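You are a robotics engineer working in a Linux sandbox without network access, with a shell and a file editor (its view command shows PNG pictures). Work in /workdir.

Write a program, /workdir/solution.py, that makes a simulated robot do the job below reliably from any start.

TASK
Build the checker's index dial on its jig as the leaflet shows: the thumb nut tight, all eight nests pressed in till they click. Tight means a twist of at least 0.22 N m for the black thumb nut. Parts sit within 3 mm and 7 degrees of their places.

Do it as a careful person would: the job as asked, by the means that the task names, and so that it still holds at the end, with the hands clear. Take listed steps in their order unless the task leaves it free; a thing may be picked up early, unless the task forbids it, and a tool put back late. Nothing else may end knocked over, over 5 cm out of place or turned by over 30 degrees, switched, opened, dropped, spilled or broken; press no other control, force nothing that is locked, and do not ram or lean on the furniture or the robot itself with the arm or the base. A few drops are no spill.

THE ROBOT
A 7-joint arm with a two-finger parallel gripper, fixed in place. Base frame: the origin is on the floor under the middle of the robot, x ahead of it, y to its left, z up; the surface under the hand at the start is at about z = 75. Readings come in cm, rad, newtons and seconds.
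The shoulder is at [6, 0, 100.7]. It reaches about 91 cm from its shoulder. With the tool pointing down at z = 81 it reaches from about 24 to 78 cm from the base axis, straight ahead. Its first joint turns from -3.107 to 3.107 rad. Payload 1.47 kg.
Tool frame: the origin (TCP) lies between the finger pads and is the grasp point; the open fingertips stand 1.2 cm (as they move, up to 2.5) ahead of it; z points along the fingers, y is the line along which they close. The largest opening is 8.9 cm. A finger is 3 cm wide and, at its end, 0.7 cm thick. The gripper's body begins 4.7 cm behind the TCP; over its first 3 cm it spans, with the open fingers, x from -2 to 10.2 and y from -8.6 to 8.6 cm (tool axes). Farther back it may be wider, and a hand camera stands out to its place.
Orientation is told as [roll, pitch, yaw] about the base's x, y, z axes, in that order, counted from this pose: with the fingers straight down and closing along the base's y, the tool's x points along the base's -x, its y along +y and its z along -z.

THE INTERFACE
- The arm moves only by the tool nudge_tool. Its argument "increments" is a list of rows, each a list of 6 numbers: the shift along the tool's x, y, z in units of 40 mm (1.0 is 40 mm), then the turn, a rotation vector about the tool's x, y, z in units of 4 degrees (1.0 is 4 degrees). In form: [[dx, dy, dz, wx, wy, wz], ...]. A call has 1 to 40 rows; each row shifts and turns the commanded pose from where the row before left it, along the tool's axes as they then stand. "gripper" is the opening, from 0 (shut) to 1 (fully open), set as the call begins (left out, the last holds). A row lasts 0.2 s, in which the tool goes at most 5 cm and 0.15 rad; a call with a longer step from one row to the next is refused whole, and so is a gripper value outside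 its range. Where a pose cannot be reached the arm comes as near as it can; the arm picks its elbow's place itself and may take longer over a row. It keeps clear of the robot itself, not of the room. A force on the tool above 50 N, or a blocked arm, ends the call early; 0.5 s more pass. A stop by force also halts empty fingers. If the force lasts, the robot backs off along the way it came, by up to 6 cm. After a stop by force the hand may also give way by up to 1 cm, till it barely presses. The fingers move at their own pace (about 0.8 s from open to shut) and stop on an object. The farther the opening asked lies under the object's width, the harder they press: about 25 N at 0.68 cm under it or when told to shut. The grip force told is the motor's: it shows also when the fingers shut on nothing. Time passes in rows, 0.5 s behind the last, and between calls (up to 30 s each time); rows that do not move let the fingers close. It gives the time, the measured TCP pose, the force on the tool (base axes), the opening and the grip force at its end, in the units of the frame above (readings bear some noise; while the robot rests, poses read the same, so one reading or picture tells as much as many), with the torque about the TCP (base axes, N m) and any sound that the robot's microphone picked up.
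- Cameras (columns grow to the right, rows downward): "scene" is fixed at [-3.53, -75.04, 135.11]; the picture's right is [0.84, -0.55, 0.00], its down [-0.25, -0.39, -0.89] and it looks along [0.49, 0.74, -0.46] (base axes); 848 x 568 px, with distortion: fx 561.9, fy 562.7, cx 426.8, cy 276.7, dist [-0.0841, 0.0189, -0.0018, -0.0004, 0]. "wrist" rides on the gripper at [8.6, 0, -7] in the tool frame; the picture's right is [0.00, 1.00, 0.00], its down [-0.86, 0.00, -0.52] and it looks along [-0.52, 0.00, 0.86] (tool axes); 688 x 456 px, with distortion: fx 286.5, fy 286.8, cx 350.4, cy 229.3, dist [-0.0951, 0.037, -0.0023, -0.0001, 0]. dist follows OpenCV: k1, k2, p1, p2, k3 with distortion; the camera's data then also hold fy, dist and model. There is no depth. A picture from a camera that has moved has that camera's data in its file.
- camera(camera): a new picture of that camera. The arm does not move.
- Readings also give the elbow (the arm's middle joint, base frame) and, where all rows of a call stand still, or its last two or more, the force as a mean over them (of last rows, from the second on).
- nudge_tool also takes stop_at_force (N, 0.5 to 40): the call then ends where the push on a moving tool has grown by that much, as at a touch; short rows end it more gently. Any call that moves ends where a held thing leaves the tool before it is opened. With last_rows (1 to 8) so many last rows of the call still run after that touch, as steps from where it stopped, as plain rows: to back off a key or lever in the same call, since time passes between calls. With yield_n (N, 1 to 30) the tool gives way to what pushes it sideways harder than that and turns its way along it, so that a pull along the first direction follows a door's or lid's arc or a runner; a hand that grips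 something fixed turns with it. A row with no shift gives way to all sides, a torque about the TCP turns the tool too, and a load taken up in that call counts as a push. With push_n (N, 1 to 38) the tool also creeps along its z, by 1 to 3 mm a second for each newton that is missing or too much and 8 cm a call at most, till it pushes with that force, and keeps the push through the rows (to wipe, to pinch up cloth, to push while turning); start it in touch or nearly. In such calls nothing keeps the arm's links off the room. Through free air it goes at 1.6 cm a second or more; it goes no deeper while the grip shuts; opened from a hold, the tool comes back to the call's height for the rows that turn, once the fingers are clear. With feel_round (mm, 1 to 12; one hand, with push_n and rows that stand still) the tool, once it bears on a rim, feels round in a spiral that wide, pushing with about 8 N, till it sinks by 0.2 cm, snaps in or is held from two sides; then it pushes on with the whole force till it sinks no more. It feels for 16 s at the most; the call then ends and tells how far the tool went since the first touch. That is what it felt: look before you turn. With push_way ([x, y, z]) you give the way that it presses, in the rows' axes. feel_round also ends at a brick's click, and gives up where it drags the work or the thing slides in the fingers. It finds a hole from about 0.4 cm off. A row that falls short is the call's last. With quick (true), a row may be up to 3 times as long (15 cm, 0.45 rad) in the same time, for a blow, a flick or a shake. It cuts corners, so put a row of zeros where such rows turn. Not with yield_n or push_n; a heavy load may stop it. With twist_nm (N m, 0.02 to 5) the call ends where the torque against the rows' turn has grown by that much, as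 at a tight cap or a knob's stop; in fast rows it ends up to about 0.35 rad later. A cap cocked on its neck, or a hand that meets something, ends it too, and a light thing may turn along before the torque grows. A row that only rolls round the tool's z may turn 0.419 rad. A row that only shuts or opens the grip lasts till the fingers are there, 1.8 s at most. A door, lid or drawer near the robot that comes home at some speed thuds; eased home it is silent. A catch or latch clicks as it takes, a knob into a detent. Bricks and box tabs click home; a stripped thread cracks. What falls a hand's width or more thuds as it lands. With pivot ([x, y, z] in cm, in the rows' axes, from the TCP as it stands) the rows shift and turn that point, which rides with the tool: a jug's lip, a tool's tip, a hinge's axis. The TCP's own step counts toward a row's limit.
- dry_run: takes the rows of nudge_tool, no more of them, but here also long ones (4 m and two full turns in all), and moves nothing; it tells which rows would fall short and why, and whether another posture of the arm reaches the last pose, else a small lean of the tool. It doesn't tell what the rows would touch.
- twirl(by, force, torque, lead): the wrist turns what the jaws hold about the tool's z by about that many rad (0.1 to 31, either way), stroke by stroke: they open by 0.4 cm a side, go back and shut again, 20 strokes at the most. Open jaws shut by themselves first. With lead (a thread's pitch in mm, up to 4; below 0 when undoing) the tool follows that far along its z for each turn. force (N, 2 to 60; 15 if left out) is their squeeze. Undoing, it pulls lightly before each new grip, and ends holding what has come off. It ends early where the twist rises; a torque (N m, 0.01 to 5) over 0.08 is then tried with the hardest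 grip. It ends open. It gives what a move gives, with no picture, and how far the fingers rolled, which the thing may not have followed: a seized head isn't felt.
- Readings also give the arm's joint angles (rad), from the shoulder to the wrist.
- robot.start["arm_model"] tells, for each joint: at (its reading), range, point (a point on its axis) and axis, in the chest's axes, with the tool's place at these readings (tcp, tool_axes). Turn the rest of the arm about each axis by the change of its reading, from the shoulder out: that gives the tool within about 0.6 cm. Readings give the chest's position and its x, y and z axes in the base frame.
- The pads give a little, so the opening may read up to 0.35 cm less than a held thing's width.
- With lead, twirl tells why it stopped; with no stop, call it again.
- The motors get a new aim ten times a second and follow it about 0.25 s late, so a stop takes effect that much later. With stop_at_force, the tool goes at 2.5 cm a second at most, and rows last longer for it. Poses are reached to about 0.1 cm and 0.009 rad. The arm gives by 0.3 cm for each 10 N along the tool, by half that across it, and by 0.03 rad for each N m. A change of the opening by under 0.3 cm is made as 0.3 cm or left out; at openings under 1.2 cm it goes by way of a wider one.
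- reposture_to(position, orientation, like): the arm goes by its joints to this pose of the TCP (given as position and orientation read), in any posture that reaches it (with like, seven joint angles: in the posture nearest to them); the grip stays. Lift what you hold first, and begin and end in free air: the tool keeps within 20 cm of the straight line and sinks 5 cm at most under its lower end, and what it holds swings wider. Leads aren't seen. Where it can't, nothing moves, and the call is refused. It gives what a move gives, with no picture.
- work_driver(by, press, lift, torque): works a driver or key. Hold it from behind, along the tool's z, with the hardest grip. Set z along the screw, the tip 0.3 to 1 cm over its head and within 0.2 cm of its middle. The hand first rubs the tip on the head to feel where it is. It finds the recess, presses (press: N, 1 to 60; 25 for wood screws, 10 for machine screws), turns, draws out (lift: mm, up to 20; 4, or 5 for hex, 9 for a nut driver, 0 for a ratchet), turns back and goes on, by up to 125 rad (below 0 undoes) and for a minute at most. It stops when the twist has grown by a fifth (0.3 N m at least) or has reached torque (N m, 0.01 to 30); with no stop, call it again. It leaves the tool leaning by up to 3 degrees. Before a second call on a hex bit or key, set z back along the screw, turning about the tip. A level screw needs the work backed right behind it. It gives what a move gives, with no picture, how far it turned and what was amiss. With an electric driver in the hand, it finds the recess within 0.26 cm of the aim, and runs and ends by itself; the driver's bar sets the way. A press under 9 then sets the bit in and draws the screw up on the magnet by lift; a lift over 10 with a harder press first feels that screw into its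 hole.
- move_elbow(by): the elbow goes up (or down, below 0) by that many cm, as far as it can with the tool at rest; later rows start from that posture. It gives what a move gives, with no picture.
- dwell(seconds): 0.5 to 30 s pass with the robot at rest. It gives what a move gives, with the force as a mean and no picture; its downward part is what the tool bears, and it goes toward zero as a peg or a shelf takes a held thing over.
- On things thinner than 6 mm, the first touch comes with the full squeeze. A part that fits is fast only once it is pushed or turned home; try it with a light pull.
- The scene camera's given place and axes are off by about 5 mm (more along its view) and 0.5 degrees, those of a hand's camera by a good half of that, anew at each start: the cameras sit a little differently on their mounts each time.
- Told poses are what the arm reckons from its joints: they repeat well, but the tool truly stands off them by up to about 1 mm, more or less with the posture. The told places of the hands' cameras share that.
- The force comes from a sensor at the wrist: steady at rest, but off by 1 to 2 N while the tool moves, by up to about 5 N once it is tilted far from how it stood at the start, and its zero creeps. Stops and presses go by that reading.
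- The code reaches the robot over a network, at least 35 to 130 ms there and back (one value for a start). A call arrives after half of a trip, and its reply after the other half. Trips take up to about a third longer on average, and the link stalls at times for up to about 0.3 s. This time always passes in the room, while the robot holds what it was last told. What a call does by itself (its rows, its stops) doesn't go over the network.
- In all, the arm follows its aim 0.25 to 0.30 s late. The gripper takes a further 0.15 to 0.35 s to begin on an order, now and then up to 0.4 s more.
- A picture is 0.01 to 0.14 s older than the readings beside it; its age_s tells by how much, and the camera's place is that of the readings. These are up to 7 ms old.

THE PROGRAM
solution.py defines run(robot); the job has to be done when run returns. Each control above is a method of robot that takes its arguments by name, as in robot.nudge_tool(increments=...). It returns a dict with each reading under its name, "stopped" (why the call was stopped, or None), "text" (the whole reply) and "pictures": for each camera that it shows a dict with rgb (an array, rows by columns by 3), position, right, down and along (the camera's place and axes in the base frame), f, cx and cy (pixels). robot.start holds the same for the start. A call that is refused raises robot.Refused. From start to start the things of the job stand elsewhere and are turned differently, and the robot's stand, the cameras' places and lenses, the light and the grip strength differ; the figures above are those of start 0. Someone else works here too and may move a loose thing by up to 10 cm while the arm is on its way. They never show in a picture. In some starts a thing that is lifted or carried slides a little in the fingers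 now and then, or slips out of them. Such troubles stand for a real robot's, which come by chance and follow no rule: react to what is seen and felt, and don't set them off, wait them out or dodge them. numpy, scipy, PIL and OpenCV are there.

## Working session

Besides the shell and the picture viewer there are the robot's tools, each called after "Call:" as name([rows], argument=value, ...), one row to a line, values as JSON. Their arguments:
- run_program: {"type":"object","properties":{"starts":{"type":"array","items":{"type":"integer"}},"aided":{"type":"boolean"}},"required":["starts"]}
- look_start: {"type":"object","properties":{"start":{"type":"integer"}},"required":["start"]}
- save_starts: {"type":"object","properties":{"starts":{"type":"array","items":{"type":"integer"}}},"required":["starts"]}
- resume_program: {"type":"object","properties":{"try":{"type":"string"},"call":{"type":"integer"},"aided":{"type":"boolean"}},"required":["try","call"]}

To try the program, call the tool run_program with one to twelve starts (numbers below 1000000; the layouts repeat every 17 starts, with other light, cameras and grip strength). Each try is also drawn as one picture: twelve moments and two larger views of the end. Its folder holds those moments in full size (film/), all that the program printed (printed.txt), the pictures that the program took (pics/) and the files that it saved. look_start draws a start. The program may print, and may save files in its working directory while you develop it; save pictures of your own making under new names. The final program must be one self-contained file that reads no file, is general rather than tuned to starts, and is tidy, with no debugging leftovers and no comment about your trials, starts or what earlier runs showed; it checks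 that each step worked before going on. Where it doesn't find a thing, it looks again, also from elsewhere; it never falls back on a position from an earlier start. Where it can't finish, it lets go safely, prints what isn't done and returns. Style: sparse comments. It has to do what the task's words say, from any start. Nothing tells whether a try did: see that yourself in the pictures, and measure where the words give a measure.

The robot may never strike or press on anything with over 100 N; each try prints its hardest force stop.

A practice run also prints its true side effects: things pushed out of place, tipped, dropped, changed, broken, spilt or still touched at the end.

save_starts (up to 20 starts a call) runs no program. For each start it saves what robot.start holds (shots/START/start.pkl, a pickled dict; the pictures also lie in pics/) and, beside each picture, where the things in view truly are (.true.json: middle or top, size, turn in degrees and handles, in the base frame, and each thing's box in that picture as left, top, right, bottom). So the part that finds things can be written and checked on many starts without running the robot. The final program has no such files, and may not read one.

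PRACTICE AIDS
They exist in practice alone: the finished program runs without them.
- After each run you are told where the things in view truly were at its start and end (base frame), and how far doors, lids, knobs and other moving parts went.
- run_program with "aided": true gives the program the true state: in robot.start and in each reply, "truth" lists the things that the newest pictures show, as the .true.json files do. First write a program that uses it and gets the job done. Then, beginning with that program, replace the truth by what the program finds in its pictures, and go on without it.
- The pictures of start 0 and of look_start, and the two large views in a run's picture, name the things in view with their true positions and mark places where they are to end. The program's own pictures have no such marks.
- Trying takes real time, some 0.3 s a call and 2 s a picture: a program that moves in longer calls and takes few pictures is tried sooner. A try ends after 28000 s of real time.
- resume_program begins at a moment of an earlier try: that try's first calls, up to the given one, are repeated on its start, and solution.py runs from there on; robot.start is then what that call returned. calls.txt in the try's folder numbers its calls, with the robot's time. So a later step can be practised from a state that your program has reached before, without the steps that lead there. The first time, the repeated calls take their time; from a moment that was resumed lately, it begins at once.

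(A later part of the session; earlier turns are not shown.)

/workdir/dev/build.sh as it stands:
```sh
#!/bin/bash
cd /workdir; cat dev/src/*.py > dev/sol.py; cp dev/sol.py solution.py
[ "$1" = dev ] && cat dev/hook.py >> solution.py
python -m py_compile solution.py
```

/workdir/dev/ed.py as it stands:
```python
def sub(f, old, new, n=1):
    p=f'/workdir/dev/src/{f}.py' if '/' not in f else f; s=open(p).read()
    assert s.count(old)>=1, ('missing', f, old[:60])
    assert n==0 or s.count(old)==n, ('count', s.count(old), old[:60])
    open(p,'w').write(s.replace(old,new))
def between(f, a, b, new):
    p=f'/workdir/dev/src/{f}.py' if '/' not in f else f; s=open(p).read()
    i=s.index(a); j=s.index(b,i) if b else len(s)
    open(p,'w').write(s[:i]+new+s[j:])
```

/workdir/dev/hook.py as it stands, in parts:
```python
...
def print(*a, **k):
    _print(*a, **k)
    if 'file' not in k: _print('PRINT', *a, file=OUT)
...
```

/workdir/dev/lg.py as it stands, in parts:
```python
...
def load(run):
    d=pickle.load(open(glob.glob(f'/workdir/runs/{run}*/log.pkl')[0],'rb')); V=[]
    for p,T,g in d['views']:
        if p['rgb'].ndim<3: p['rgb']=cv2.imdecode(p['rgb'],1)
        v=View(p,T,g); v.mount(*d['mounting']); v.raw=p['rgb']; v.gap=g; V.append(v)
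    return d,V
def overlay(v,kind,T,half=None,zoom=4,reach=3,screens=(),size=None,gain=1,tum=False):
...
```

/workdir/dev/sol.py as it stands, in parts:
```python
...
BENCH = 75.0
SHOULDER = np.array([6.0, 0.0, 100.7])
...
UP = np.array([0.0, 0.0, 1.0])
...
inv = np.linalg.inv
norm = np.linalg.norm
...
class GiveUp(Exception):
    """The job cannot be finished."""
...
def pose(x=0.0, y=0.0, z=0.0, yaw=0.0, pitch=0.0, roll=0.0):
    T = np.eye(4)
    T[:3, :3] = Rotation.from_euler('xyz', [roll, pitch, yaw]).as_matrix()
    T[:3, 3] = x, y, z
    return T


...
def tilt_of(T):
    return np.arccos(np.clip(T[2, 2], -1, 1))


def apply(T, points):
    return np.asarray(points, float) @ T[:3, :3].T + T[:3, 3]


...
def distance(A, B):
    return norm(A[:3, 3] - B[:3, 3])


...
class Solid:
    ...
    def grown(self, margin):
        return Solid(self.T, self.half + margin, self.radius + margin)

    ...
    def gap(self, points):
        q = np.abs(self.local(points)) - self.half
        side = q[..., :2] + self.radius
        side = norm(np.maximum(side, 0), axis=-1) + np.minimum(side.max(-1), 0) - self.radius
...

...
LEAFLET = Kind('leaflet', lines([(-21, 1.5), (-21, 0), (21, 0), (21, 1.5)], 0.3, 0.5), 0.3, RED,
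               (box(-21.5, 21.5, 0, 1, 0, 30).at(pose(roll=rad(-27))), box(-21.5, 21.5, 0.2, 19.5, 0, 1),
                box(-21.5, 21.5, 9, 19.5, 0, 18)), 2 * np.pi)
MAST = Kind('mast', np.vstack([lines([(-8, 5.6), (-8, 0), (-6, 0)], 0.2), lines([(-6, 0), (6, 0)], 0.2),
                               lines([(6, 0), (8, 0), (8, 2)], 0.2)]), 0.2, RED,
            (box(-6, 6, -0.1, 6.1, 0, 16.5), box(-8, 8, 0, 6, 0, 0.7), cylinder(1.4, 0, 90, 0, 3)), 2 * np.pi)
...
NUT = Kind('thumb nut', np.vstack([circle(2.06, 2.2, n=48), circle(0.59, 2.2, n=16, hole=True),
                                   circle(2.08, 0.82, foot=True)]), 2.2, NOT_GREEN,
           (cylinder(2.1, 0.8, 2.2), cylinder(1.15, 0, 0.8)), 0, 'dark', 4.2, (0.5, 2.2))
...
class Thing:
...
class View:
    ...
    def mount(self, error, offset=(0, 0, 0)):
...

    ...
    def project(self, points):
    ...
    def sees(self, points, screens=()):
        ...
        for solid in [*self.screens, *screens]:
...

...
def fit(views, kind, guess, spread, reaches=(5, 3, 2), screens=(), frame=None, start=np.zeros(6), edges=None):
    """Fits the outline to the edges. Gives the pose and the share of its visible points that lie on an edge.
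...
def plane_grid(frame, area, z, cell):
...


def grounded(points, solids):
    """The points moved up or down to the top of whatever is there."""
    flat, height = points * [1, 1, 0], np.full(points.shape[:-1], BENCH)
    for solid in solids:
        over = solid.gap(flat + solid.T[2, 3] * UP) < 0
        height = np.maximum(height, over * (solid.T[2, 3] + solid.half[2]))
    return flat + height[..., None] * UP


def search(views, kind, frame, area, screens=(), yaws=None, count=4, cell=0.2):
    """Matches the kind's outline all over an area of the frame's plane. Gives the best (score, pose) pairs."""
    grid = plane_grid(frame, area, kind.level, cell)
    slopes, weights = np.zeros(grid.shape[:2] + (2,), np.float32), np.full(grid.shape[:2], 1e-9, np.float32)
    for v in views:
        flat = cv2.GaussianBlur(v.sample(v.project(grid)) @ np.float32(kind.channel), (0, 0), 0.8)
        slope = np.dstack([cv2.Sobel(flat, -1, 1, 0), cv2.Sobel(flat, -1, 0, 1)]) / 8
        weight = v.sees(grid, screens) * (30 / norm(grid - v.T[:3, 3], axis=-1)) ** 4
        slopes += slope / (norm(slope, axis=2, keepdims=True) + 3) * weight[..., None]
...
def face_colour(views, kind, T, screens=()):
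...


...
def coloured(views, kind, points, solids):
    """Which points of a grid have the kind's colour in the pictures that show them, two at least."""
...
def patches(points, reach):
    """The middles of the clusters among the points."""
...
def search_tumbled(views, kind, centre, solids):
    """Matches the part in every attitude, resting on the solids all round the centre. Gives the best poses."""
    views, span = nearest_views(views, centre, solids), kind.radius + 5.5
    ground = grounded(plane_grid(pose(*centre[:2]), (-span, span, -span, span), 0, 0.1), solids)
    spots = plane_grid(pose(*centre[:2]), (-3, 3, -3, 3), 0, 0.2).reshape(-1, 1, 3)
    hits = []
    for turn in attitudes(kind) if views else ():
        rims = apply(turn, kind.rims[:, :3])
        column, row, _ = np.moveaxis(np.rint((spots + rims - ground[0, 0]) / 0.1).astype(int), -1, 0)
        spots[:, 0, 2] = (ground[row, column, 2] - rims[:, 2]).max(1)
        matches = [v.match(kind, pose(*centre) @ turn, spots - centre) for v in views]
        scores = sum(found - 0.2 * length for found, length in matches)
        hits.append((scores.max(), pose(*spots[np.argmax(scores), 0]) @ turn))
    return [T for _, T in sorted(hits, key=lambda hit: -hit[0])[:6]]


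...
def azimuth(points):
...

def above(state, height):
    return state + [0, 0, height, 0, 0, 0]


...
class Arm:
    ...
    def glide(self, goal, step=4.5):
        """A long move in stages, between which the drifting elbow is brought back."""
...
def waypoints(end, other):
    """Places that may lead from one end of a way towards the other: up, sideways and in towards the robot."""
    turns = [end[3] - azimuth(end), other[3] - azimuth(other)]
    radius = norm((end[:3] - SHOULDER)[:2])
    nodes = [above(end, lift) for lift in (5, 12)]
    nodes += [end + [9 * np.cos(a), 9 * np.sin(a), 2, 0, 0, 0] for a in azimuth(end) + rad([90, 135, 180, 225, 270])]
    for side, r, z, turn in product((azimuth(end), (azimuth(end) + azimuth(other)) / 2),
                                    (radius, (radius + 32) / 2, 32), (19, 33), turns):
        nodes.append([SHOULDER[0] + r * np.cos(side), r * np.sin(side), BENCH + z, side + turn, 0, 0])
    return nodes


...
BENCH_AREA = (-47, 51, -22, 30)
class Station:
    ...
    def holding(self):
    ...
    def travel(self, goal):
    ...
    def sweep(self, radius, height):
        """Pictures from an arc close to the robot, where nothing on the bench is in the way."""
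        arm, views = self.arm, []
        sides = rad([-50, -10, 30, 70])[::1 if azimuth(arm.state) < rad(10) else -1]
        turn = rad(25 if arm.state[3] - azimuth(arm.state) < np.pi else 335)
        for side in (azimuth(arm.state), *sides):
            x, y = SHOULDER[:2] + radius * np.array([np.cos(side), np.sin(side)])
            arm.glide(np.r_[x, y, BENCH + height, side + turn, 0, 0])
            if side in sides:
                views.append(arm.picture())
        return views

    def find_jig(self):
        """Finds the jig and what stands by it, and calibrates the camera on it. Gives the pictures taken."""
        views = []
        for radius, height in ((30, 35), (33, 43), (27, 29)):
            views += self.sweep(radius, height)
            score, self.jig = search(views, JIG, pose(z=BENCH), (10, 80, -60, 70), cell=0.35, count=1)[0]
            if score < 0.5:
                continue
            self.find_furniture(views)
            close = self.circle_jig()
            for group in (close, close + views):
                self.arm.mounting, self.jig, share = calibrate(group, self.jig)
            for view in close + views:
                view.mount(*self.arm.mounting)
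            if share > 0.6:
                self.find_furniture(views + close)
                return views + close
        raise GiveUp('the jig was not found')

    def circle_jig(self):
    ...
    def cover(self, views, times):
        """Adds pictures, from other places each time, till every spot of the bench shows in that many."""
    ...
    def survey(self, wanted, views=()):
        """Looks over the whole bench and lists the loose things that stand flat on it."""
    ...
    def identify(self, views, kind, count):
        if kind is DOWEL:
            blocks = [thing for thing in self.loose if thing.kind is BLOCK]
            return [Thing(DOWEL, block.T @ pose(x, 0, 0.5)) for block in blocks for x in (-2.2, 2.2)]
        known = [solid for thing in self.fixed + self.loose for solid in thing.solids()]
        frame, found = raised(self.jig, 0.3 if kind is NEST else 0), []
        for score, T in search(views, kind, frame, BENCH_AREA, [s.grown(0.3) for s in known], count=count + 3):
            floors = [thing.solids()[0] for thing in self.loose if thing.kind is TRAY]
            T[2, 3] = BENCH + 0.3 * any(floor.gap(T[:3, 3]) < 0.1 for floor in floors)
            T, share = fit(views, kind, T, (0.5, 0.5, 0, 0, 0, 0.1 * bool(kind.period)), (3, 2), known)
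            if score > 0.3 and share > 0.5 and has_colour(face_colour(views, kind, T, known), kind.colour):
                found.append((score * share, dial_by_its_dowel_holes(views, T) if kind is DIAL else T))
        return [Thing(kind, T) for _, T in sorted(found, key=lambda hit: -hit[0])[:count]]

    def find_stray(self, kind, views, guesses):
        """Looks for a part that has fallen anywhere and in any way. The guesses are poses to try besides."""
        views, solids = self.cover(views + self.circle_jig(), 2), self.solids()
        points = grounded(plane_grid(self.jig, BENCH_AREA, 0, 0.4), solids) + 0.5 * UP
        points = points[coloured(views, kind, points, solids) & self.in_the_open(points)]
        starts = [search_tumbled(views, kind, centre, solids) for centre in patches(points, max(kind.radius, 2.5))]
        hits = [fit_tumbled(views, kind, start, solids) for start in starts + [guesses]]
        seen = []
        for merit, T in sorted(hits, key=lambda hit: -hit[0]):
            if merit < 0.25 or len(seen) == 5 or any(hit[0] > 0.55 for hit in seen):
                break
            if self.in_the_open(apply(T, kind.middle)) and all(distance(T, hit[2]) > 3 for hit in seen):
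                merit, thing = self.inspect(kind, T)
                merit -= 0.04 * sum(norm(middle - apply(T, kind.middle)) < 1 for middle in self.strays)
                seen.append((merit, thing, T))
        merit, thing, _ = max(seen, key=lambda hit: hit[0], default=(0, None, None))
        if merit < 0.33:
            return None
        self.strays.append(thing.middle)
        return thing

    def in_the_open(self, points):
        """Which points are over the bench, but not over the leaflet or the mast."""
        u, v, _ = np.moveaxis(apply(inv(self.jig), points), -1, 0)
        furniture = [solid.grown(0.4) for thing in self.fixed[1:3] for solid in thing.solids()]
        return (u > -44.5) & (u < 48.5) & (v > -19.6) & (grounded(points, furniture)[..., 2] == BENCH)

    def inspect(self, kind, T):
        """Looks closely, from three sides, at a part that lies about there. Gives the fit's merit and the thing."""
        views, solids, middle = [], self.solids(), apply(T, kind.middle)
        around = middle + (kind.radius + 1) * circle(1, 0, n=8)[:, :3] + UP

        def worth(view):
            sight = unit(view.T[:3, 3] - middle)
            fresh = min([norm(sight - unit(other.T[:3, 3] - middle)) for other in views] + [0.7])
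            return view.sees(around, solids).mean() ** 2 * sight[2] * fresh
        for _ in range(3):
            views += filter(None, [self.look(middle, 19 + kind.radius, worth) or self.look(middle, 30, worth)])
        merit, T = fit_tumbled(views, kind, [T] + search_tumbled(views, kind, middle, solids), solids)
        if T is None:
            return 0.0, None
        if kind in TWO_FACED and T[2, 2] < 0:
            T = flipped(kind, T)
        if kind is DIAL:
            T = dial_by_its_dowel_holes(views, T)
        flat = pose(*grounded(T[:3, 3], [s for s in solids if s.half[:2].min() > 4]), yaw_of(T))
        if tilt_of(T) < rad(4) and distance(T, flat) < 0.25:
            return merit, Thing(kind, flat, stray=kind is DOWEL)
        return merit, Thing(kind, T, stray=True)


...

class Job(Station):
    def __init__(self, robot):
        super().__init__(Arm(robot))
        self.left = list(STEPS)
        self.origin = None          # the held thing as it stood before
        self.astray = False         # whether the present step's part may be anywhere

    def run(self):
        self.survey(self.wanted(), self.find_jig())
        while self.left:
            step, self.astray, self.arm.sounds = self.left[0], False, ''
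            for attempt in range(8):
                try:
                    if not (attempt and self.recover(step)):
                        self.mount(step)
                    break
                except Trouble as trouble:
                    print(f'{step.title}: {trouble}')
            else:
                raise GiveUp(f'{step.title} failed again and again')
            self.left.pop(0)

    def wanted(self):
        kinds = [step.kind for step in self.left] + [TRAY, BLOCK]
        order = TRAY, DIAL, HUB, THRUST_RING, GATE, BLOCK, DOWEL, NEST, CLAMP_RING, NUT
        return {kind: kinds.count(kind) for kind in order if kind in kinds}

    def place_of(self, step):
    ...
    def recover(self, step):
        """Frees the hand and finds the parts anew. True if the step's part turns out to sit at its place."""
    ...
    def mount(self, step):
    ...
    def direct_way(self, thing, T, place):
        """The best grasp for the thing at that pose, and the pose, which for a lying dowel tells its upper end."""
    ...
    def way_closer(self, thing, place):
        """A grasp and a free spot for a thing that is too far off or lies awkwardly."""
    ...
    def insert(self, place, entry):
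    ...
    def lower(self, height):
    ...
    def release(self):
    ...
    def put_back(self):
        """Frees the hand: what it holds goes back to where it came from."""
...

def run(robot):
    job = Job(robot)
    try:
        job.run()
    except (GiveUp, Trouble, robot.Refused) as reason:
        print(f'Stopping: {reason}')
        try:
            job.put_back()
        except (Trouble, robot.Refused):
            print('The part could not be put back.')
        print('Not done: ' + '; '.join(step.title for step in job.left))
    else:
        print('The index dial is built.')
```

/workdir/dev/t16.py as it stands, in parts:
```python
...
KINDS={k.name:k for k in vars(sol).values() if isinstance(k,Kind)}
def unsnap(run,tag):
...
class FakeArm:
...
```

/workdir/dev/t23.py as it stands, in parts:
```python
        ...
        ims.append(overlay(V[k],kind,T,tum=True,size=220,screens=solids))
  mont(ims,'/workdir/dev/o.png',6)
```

View /workdir/runs/028_start9/film.png

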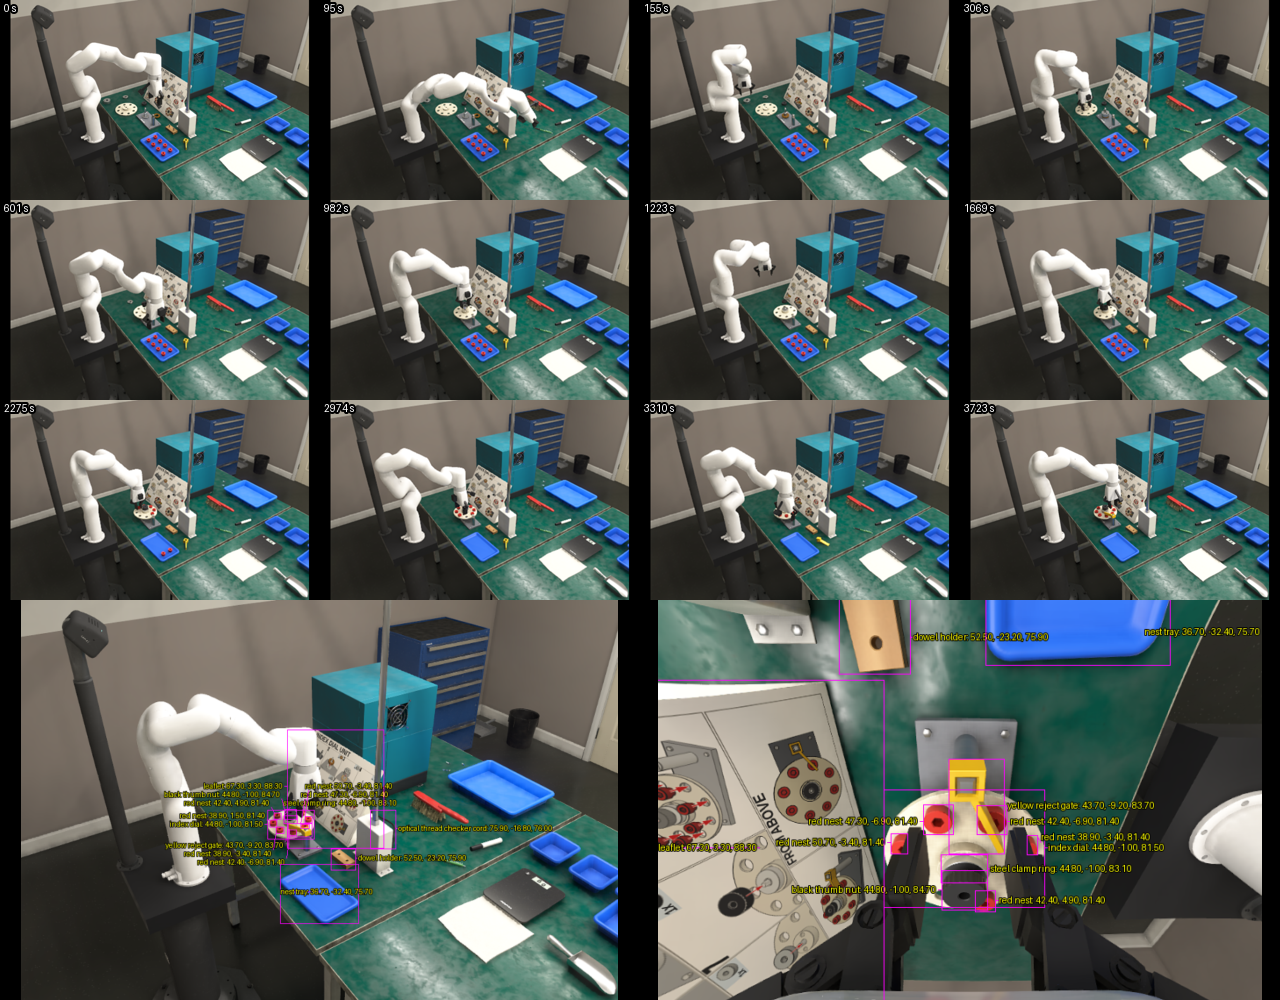

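```bash
cd /workdir && sed -n '82,107p;279,327p' runs/028_start9/trace.txt | cut -c1-190; cat > dev/t30.py <<'EOF'
from t16 import *
d,V=load('028_start25'); print(len(V))
P=np.array([20.9,44.5,76.3]); ims=[]
for k in range(95,len(V)):
    v=V[k]
    if v.sees(P[None])[0] and any('nut' in t['name'] for t in d['truth'][k] or []):
        c=v.project(P); im=cv2.getRectSubPix(v.raw[...,::-1].copy(),(110,110),tuple(c)); im=cv2.resize(im,(220,220),interpolation=cv2.INTER_CUBIC)
        cv2.putText(im,str(k),(3,15),0,0.5,(0,255,255)); ims.append(im)
ims=ims[:18]
while len(ims)%6: ims.append(ims[0]*0)
cv2.imwrite('/workdir/dev/o.png',np.vstack([np.hstack(ims[i:i+6]) for i in range(0,len(ims),6)]))
EOF
cd dev && python t30.py
```

```text
== clamp ring on the dial t=755.1
  pick [-25.58   0.18   0.  ] turn [242.  -0.]
   fit sight #73 clamp ring 0.97 [ 0.02 -0.07  0.  ] [0. 0. 0.]
   fit sight #73 clamp ring 0.97 [0.04 0.01 0.  ] [0. 0. 0.]
   fit pick #74 clamp ring 0.13 [0.08 0.01 0.  ] [0. 0. 0.]
PRINT clamp ring on the dial: the fingers did not close on the part
  PUT BACK 767.5 None 3.8
   fit seen_at #75 clamp ring 0.34 [-0.02  0.   -0.08] [0. 0. 0.]
   fit seen_at #76 clamp ring 0.47 [0.02 0.42 1.58] [0. 0. 0.]
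   fit seen_at #77 clamp ring 0.14 [-0.01 -0.04  0.17] [0. 0. 0.]
survey 84 [('nest ', 36.7, -32.4), ('gate', 53.6, -38.1), ('dowel', 52.5, -23.2), ('nest', 39.6, -34.8), ('nest', 38.8, -24.4), ('nest', 39.9, -40.0), ('nest', 34.2, -35.2), ('nest', 39.2, -
  INSPECT #94 clamp ring 0.73 (array([-31.7 ,   5.96,   0.5 ]), 0, False) ('steel clamp ring', array([-0.02,  0.05,  0.  ]), 0)
== clamp ring on the dial t=953.1
  pick [-31.7    5.96   0.  ] turn [241.  -0.]
   fit sight #97 clamp ring 0.94 [ 0.03 -0.05  0.  ] [0. 0. 0.]
   fit sight #97 clamp ring 0.94 [ 0.03 -0.07  0.  ] [0. 0. 0.]
   fit pick #98 clamp ring 0.85 [0.   0.03 0.  ] [0. 0. 0.]
  held [0.1  0.   2.62] 4.55
   hand #99 0.95 kept [-0.05  0.   -0.  ] [-0.  -0.2 -0. ] err [ 0.13 -0.06  0.03] tilt 0
  release [-0.01  0.01  7.59] [-0.1, -0.4, -0.1]
   fit seen_at #100 clamp ring 0.92 [-0.   -0.12 -0.25] [0. 0. 0.]
== thumb nut tight t=991.5
PRINT thumb nut tight: the part is not in sight
  PUT BACK 991.5 None 5.8
survey 106 [('nest ', 36.7, -32.4), ('gate', 53.6, -38.0), ('dowel', 52.5, -23.2), ('nest', 38.8, -24.4), ('nest', 39.9, -40.0), ('nest', 39.2, -29.6), ('nest', 39.6, -34.8), ('nest', 34.1, 
  INSPECT #115 thumb nut 0.57 (array([-16.06,   7.95,   1.1 ]), 0, False) ('black thumb nut', array([ 0.01, -0.01,  0.  ]), 0)
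== nest 8 clicked in t=2423.6
PRINT nest 8 clicked in: the part is not in sight
  PUT BACK 2423.6 None 8.87
  touch -0.85
survey 211 [('nest ', 36.7, -32.4), ('gate', 53.6, -38.1), ('dowel', 52.5, -23.2)]
== nest 8 clicked in t=2546.0
PRINT nest 8 clicked in: the part is not in sight
  PUT BACK 2546.0 None 8.87
  touch -0.90
survey 227 [('nest ', 36.7, -32.4), ('gate', 53.6, -38.1), ('dowel', 52.5, -23.2)]
  INSPECT #235 nest 0.00 None None
  INSPECT #238 nest 0.00 None None
== nest 8 clicked in t=2775.1
PRINT nest 8 clicked in: the part is not in sight
  PUT BACK 2775.1 None 8.87
  touch -0.84
survey 246 [('nest ', 36.7, -32.4), ('gate', 53.6, -38.1), ('dowel', 52.5, -23.2)]
  INSPECT #256 nest 0.00 None None
  INSPECT #259 nest 0.00 None None
  INSPECT #262 nest 0.00 None None
  INSPECT #265 nest 0.47 (array([-5.89,  2.42,  7.44]), 158, True) ('red nest', array([ 0.06,  0.06, -1.04]), 0)
== nest 8 clicked in t=3042.6
  SHIFT to [-13.26   2.43   1.14] tilt [158.  78.]
  pick [-6.07  2.1   8.37] turn [155. -31.]
   ! 3071.0 pop    gap 2.55
  held [-0.68  0.01  1.73] 2.55
  release [-13.37   2.37   1.24] [0.0, -1.0, -0.2]
  INSPECT #268 nest 0.50 (array([-11.99,   3.35,   1.41]), 89, True) ('red nest', array([ 0.01,  0.06, -0.11]), 90)
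  SHIFT to [-12.84   2.67   0.21] tilt [89.  9.]
  pick [-11.17   3.92   1.39] turn [288. -30.]
  held [-1.19 -0.    2.74] 2.61
  release [-12.92   2.68   0.18] [-0.1, -1.4, 0.3]
  INSPECT #271 nest 0.66 (array([-12.93,   2.64,   1.  ]), 0, False) ('red nest', array([0.03, 0.01, 0.  ]), 0)
  pick [-12.93   2.64   0.  ] turn [246.  -0.]
   fit sight #274 nest 0.96 [ 0.06 -0.06  0.  ] [0. 0. 0.]
   fit sight #274 nest 0.96 [0.03 0.04 0.  ] [0. 0. 0.]
   fit pick #275 nest 0.71 [0.03 0.03 0.  ] [0. 0. 0.]
  held [-0.    0.    3.22] 2.61
   hand #276 0.84 kept [ 0.1   0.02 -0.  ] [-0.   2.9 -0. ] err [-0.02 -0.02  0.01] tilt 0
  caught [ 5.91 -2.47  5.99]
   ! 3189.2 None stopped in row 3: it sank and bears again, or is held from t [-0.06, -0.07, -0.45]  gap 2.61
  felt 14 [ 5.8  -2.53  5.53] [0.0, 0.3, 1.9]
  release [ 5.8  -2.53  5.53] [0.0, 0.3, 1.9]
  touch 0.12
  caught None
   ! 3204.3 snap    gap 0.0
  felt 24 -0.06 [-7.9, 1.9, 23.7]
   fit seen_at #277 nest 0.96 [ 0.07 -0.21 -0.29] [0. 0. 0.]
   fit follow_dial #277 dial 0.94 [ 0.08 -0.05  0.  ] [0. 0. 0.]
199
```

View /workdir/dev/o.png

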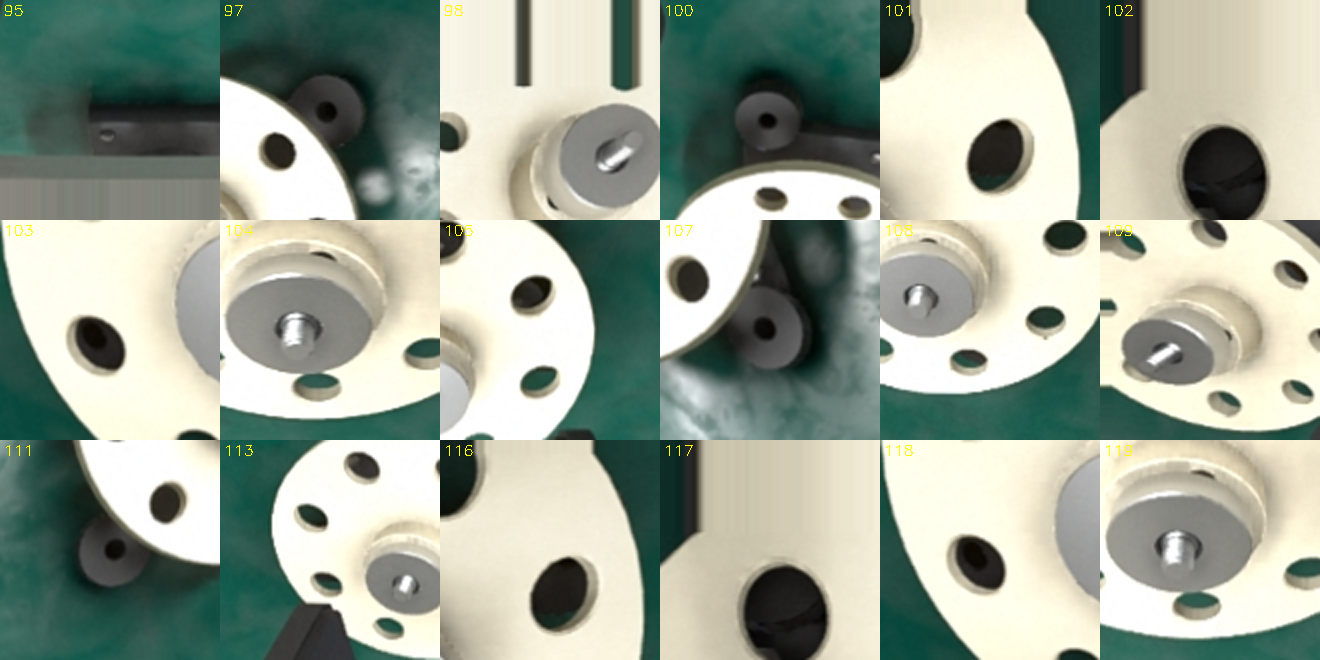

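```bash
cd /workdir && cat > /tmp/e2.py <<'EOF'
import sys; sys.path.insert(0,'/workdir/dev')
from ed import *
between('c_vision', 'def grounded(', 'def search(', '''def grounded(points, solids):
    """The points moved up or down to the top of whatever is there, unless that hangs over them."""
    flat, height = points * [1, 1, 0], np.full(points.shape[:-1], BENCH)
    for solid in solids:
        middle, half = solid.T[2, 3], solid.half[2]
        over = (solid.gap(flat + middle * UP) < 0) & (middle - half < points[..., 2] + 1)
        height = np.maximum(height, over * (middle + half))
    return flat + height[..., None] * UP


''')
sub('c_vision', '''    ground = grounded(plane_grid(pose(*centre[:2]), (-span, span, -span, span), 0, 0.1), solids)
    spots = plane_grid(pose(*centre[:2]), (-3, 3, -3, 3), 0, 0.2).reshape(-1, 1, 3)
''', '''    ground = grounded(plane_grid(pose(*centre), (-span, span, -span, span), 2, 0.1), solids)
    spots = plane_grid(pose(*centre), (-3, 3, -3, 3), 0, 0.2).reshape(-1, 1, 3)
''')
between('f_station', '    def find_stray(', '    def in_the_open(', '''    def find_stray(self, kind, views, guesses):
        """Looks for a part that has fallen anywhere and in any way. The guesses are poses to try besides."""
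        views, solids = self.cover(views + self.circle_jig(), 2), self.solids()
        low, high = (grounded(plane_grid(self.jig, BENCH_AREA, z, 0.4), solids) + 0.5 * UP for z in (1, 20))
        points = np.vstack([low[coloured(views, kind, low, solids)],
                            high[coloured(views, kind, high, solids) & (high > low).any(-1)]])
        centres = patches(points[self.in_the_open(kind, points)], max(kind.radius, 2.5))
        starts = [search_tumbled(views, kind, centre, solids) for centre in centres] + [guesses]
        seen = []
        for merit, T in sorted((fit_tumbled(views, kind, start, solids) for start in starts), key=lambda hit: -hit[0]):
            if merit < 0.25 or len(seen) == 5 or any(hit[0] > 0.55 for hit in seen):
                break
            if self.in_the_open(kind, apply(T, kind.middle)) and all(distance(T, hit[2]) > 3 for hit in seen):
                merit, thing = self.inspect(kind, T)
                merit -= 0.04 * sum(norm(middle - apply(T, kind.middle)) < 1 for middle in self.strays)
                seen.append((merit, thing, T))
        merit, thing, _ = max(seen, key=lambda hit: hit[0], default=(0, None, None))
        if merit < 0.33:
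            return None
        self.strays.append(thing.middle)
        return thing

''')
between('f_station', '    def in_the_open(', '    def inspect(', '''    def in_the_open(self, kind, points):
        """Which points are over the bench, but not over the leaflet, the mast or a mounted part of that kind."""
        u, v, _ = np.moveaxis(apply(inv(self.jig), points), -1, 0)
        taken = [solid.grown(0.4) for thing in self.fixed if thing.kind in (LEAFLET, MAST, kind)
                 for solid in thing.solids()]
        return (u > -44.5) & (u < 48.5) & (v > -19.6) & (grounded(points, taken)[..., 2] == BENCH)

''')
sub('f_station', '''        if T is None:
            return 0.0, None
''', '''        if T is None or not self.in_the_open(kind, apply(T, kind.middle)):
            return 0.0, None
''')
EOF
python /tmp/e2.py && dev/build.sh dev && ls runs/028_start25 | grep snap_r; cat > dev/t31.py <<'EOF'
from t16 import *
import sol
d,V=load('028_start25'); j=unsnap('028_start25',sys.argv[1]); j.arm=FakeArm(j.arm)
a,b=map(int,sys.argv[2:4]); views=V[a:b]
j.cover=lambda v,t:v; j.circle_jig=lambda:[]
def insp(kind,T):
    m,T=fit_tumbled(views,kind,[T]+search_tumbled(views,kind,apply(T,kind.middle),j.solids()),j.solids()); print('inspect',m,apply(T,kind.middle),np.degrees(tilt_of(T))); return m,Thing(kind,T,True)
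j.inspect=insp
t0=time.time(); t=j.find_stray(NUT,views,[]); print(t and t.middle,time.time()-t0)
if t:
    j.loose.append(t); print(j.direct_way(t,t.T,j.place_of(j.left[0]))[0][:2])
    print(j.way_closer(t,j.place_of(j.left[0])))
EOF
grep survey runs/028_start25/trace.txt | cut -c1-20
```

```text
snap_r4_330.pkl
snap_r4_464.pkl
snap_r5_739.pkl
snap_r6_1089.pkl
snap_r6_1225.pkl
snap_r6_1427.pkl
snap_r6_1610.pkl
snap_r6_1748.pkl
snap_r6_1891.pkl
snap_r6_980.pkl
survey 14 [('nest ',
survey 35 [('nest ',
survey 55 [('nest ',
survey 78 [('nest ',
survey 101 [('nest '
survey 116 [('nest '
survey 131 [('nest '
survey 149 [('nest '
survey 162 [('nest '
survey 176 [('nest '
survey 189 [('nest '
```

```bash
cd /workdir/dev && python t31.py r6_1089 95 110; cat > t32.py <<'EOF'
from t16 import *
import sol
# why did identify miss things
run,tag,a,b,name=sys.argv[1:6]; kind=KINDS[name]
d,V=load(run); j=unsnap(run,tag); views=V[int(a):int(b)]
tt=[t for k in range(int(a),int(b)) for t in d['truth'][k] or [] if name in t['name']][:1]; print(tt)
j.loose=[t for t in j.loose if t.kind is not kind]
known=[s for t in j.fixed+j.loose for s in t.solids()]
for score,T in search(views,kind,j.jig,BENCH_AREA,[s.grown(.3) for s in known],count=4):
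    T,share=fit(views,kind,T,(0.5,0.5,0,0,0,0.1*bool(kind.period)),(3,2),known)
    print(round(score,2),round(share,2),T[:3,3],face_colour(views,kind,T,known))
ims=[overlay(v,kind,pose(*tt[0]['centre'][:2],75),size=250) for v in views if v.sees(np.array([tt[0]['centre']]))[0]]
cv2.imwrite('/workdir/dev/o.png',np.hstack([cv2.resize(i,(250,250)) for i in ims]))
EOF
ls ../runs/028_start9 | grep snap_5; python t32.py 028_start9 5_953 78 84 'thumb nut'
```

```text
inspect 0.41534306517408287 [21.054 44.449 76.25 ] 13.880633222030088
inspect 0.0 [34.12  31.989 77.773] 66.68601442260467
[21.054 44.449 76.25 ] 73.61377501487732
(inf, None)
(array([20.052, 45.022, 78.157,  5.792, -0.521, -0.015]), array([[ 0.865, -0.501,  0.   , 16.083],
       [ 0.501,  0.865,  0.   , 48.635],
       [ 0.   ,  0.   ,  1.   , 75.   ],
       [ 0.   ,  0.   ,  0.   ,  1.   ]]))
snap_5_520.pkl
snap_5_755.pkl
snap_5_953.pkl
[{'name': 'black thumb nut', 'centre': [52.8, 15.0, 76.1], 'size': [4.2, 4.2, 2.2], 'yaw': 75.0, 'tilt': 0, 'foot_top_z': [75.0, 77.2]}]
0.54 0.3 [ 52.253 -20.841  75.   ] [207.824 165.906 111.855]
0.53 0.3 [ 52.637 -25.39   75.   ] [193.203 153.477 103.256]
0.5 0.43 [ 39.098 -23.882  75.   ] [ 63.445  87.9   191.574]
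0.48 0.41 [ 39.626 -29.057  75.   ] [ 58.982  87.072 190.562]
```

View /workdir/dev/o.png

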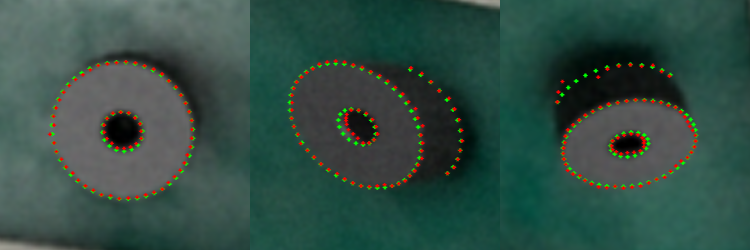

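```bash
cd /workdir/dev && sed -i 's/count=4/count=12/' t32.py && python t32.py 028_start9 5_953 78 84 'thumb nut'; ls ../runs/028_start25 | grep snap_4; python t32.py 028_start25 4_464 28 35 'dial' | head -5; grep -n -B3 -A3 "survey 35" ../runs/028_start25/trace.txt | cut -c1-200
```

```text
[{'name': 'black thumb nut', 'centre': [52.8, 15.0, 76.1], 'size': [4.2, 4.2, 2.2], 'yaw': 75.0, 'tilt': 0, 'foot_top_z': [75.0, 77.2]}]
0.54 0.3 [ 52.253 -20.841  75.   ] [207.824 165.906 111.855]
0.53 0.3 [ 52.637 -25.39   75.   ] [193.203 153.477 103.256]
0.5 0.43 [ 39.098 -23.882  75.   ] [ 63.445  87.9   191.574]
0.48 0.41 [ 39.626 -29.057  75.   ] [ 58.982  87.072 190.562]
0.48 0.41 [ 33.655 -24.265  75.   ] [ 62.005  90.023 192.168]
0.47 0.93 [52.797 14.974 75.   ] [81.798 84.899 84.229]
0.46 0.41 [ 40.041 -39.82   75.   ] [ 54.408  99.422 223.005]
0.45 0.3 [ 39.575 -34.444  75.   ] [ 65.925  95.882 205.406]
0.45 0.36 [ 33.995 -29.527  75.   ] [ 67.543  93.297 192.116]
0.42 0.44 [ 34.354 -34.489  75.   ] [ 65.195  97.159 204.389]
0.42 0.33 [ 34.572 -40.195  75.   ] [ 61.187 101.818 222.645]
0.36 0.41 [50.807 31.363 75.   ] [148.335 149.699 148.423]
snap_4_304.pkl
snap_4_464.pkl
snap_4_666.pkl
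[{'name': 'dial hub', 'centre': [28.9, 41.5, 79.2], 'size': [5.6, 5.6, 2.4], 'yaw': 135.0, 'tilt': 0, 'foot_top_z': [78.0, 80.4]}]
0.17 0.19 [31.452 46.506 75.   ] [231.775 225.506 202.186]
0.16 0.25 [63.489 19.15  75.   ] [ 66.886 134.547 117.297]
0.15 0.28 [46.348  6.099 75.   ] [ 59.486 112.464 129.177]
0.15 0.25 [63.16  23.504 75.   ] [ 70.592 135.076 118.012]
49-   fit seen_at #28 dial 0.13 [ 0.07 -0.21 -0.24] [ 0.   0.  -2.4]
50-   fit seen_at #29 dial 0.25 [ 0.04  0.19 -0.26] [0.  0.  1.5]
51-   fit seen_at #30 dial 0.14 [-0.1   0.1  -0.01] [ 0.   0.  -0.9]
52:survey 35 [('nest ', 43.6, 12.7), ('gate', 51.0, 41.6), ('dowel', 52.8, 24.9), ('nest', 51.2, 9.5), ('nest', 43.7, 9.0), ('nest', 47.6, 5.5), ('nest', 43.5, 16.5), ('nest', 39.6, 20.0), ('nest', 36
53-== dial on the dowels t=463.5
54-PRINT dial on the dowels: the part is not in sight
55-  PUT BACK 463.5 None 8.87
```

```bash
cd /workdir && cat > /tmp/e3.py <<'EOF'
import sys; sys.path.insert(0,'/workdir/dev')
from ed import *
sub('f_station','count=count + 3):','count=count + 14):')
between('g_job','    def run(self):','    def wanted(self):','''    def build(self):
        persist('finding the parts', lambda again: self.survey(self.wanted(), self.find_jig()))
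        while self.left:
            step, self.astray, self.arm.sounds = self.left[0], False, ''
            persist(step.title, lambda again: again and self.recover(step) or self.mount(step))
            self.left.pop(0)

    def stand_down(self):
        """Lets go of whatever is held and takes the hand away from the work."""
        try:
            self.put_back()
            if self.fixed:
                self.travel(near_robot(azimuth(self.arm.aim), self.arm.aim[3] - azimuth(self.arm.aim), 32, 33))
        except (Trouble, self.arm.robot.Refused):
            if self.holding():
                self.lower(BENCH)
                self.release()

''')
sub('g_job','''class Job(Station):''','''def persist(title, action):
    for attempt in range(8):
        try:
            return action(attempt > 0)
        except Trouble as trouble:
            print(f'{title}: {trouble}')
    raise GiveUp(f'{title} failed again and again')


class Job(Station):''')
between('g_job','def run(robot):',None,'''def run(robot):
    job = Job(robot)
    try:
        job.build()
    except (GiveUp, robot.Refused) as reason:
        print(f'Stopping: {reason}')
    finally:
        job.stand_down()
        print('Not done: ' + '; '.join(step.title for step in job.left) if job.left else 'The index dial is built.')
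''')
sub('d_arm','''def above(state, height):''','''def near_robot(side, turn, radius, height):
    return np.r_[SHOULDER[:2] + radius * np.array([np.cos(side), np.sin(side)]), BENCH + height, side + turn, 0, 0]


def above(state, height):''')
sub('e_planning','''    for side, r, z, turn in product((azimuth(end), (azimuth(end) + azimuth(other)) / 2),
                                    (radius, (radius + 32) / 2, 32), (19, 33), turns):
        nodes.append([SHOULDER[0] + r * np.cos(side), r * np.sin(side), BENCH + z, side + turn, 0, 0])
    return nodes
''','''    sides = azimuth(end), (azimuth(end) + azimuth(other)) / 2
    return nodes + [near_robot(*node) for node in product(sides, turns, (radius, (radius + 32) / 2, 32), (19, 33))]
''')
sub('f_station','''            x, y = SHOULDER[:2] + radius * np.array([np.cos(side), np.sin(side)])
            arm.glide(np.r_[x, y, BENCH + height, side + turn, 0, 0])
''','''            arm.glide(near_robot(side, turn, radius, height))
''')
sub('f_station','''            raise GiveUp('the jig was not found')''','''X''',0) if 0 else None
EOF
python /tmp/e3.py && dev/build.sh dev
```

```text
(no output)
```

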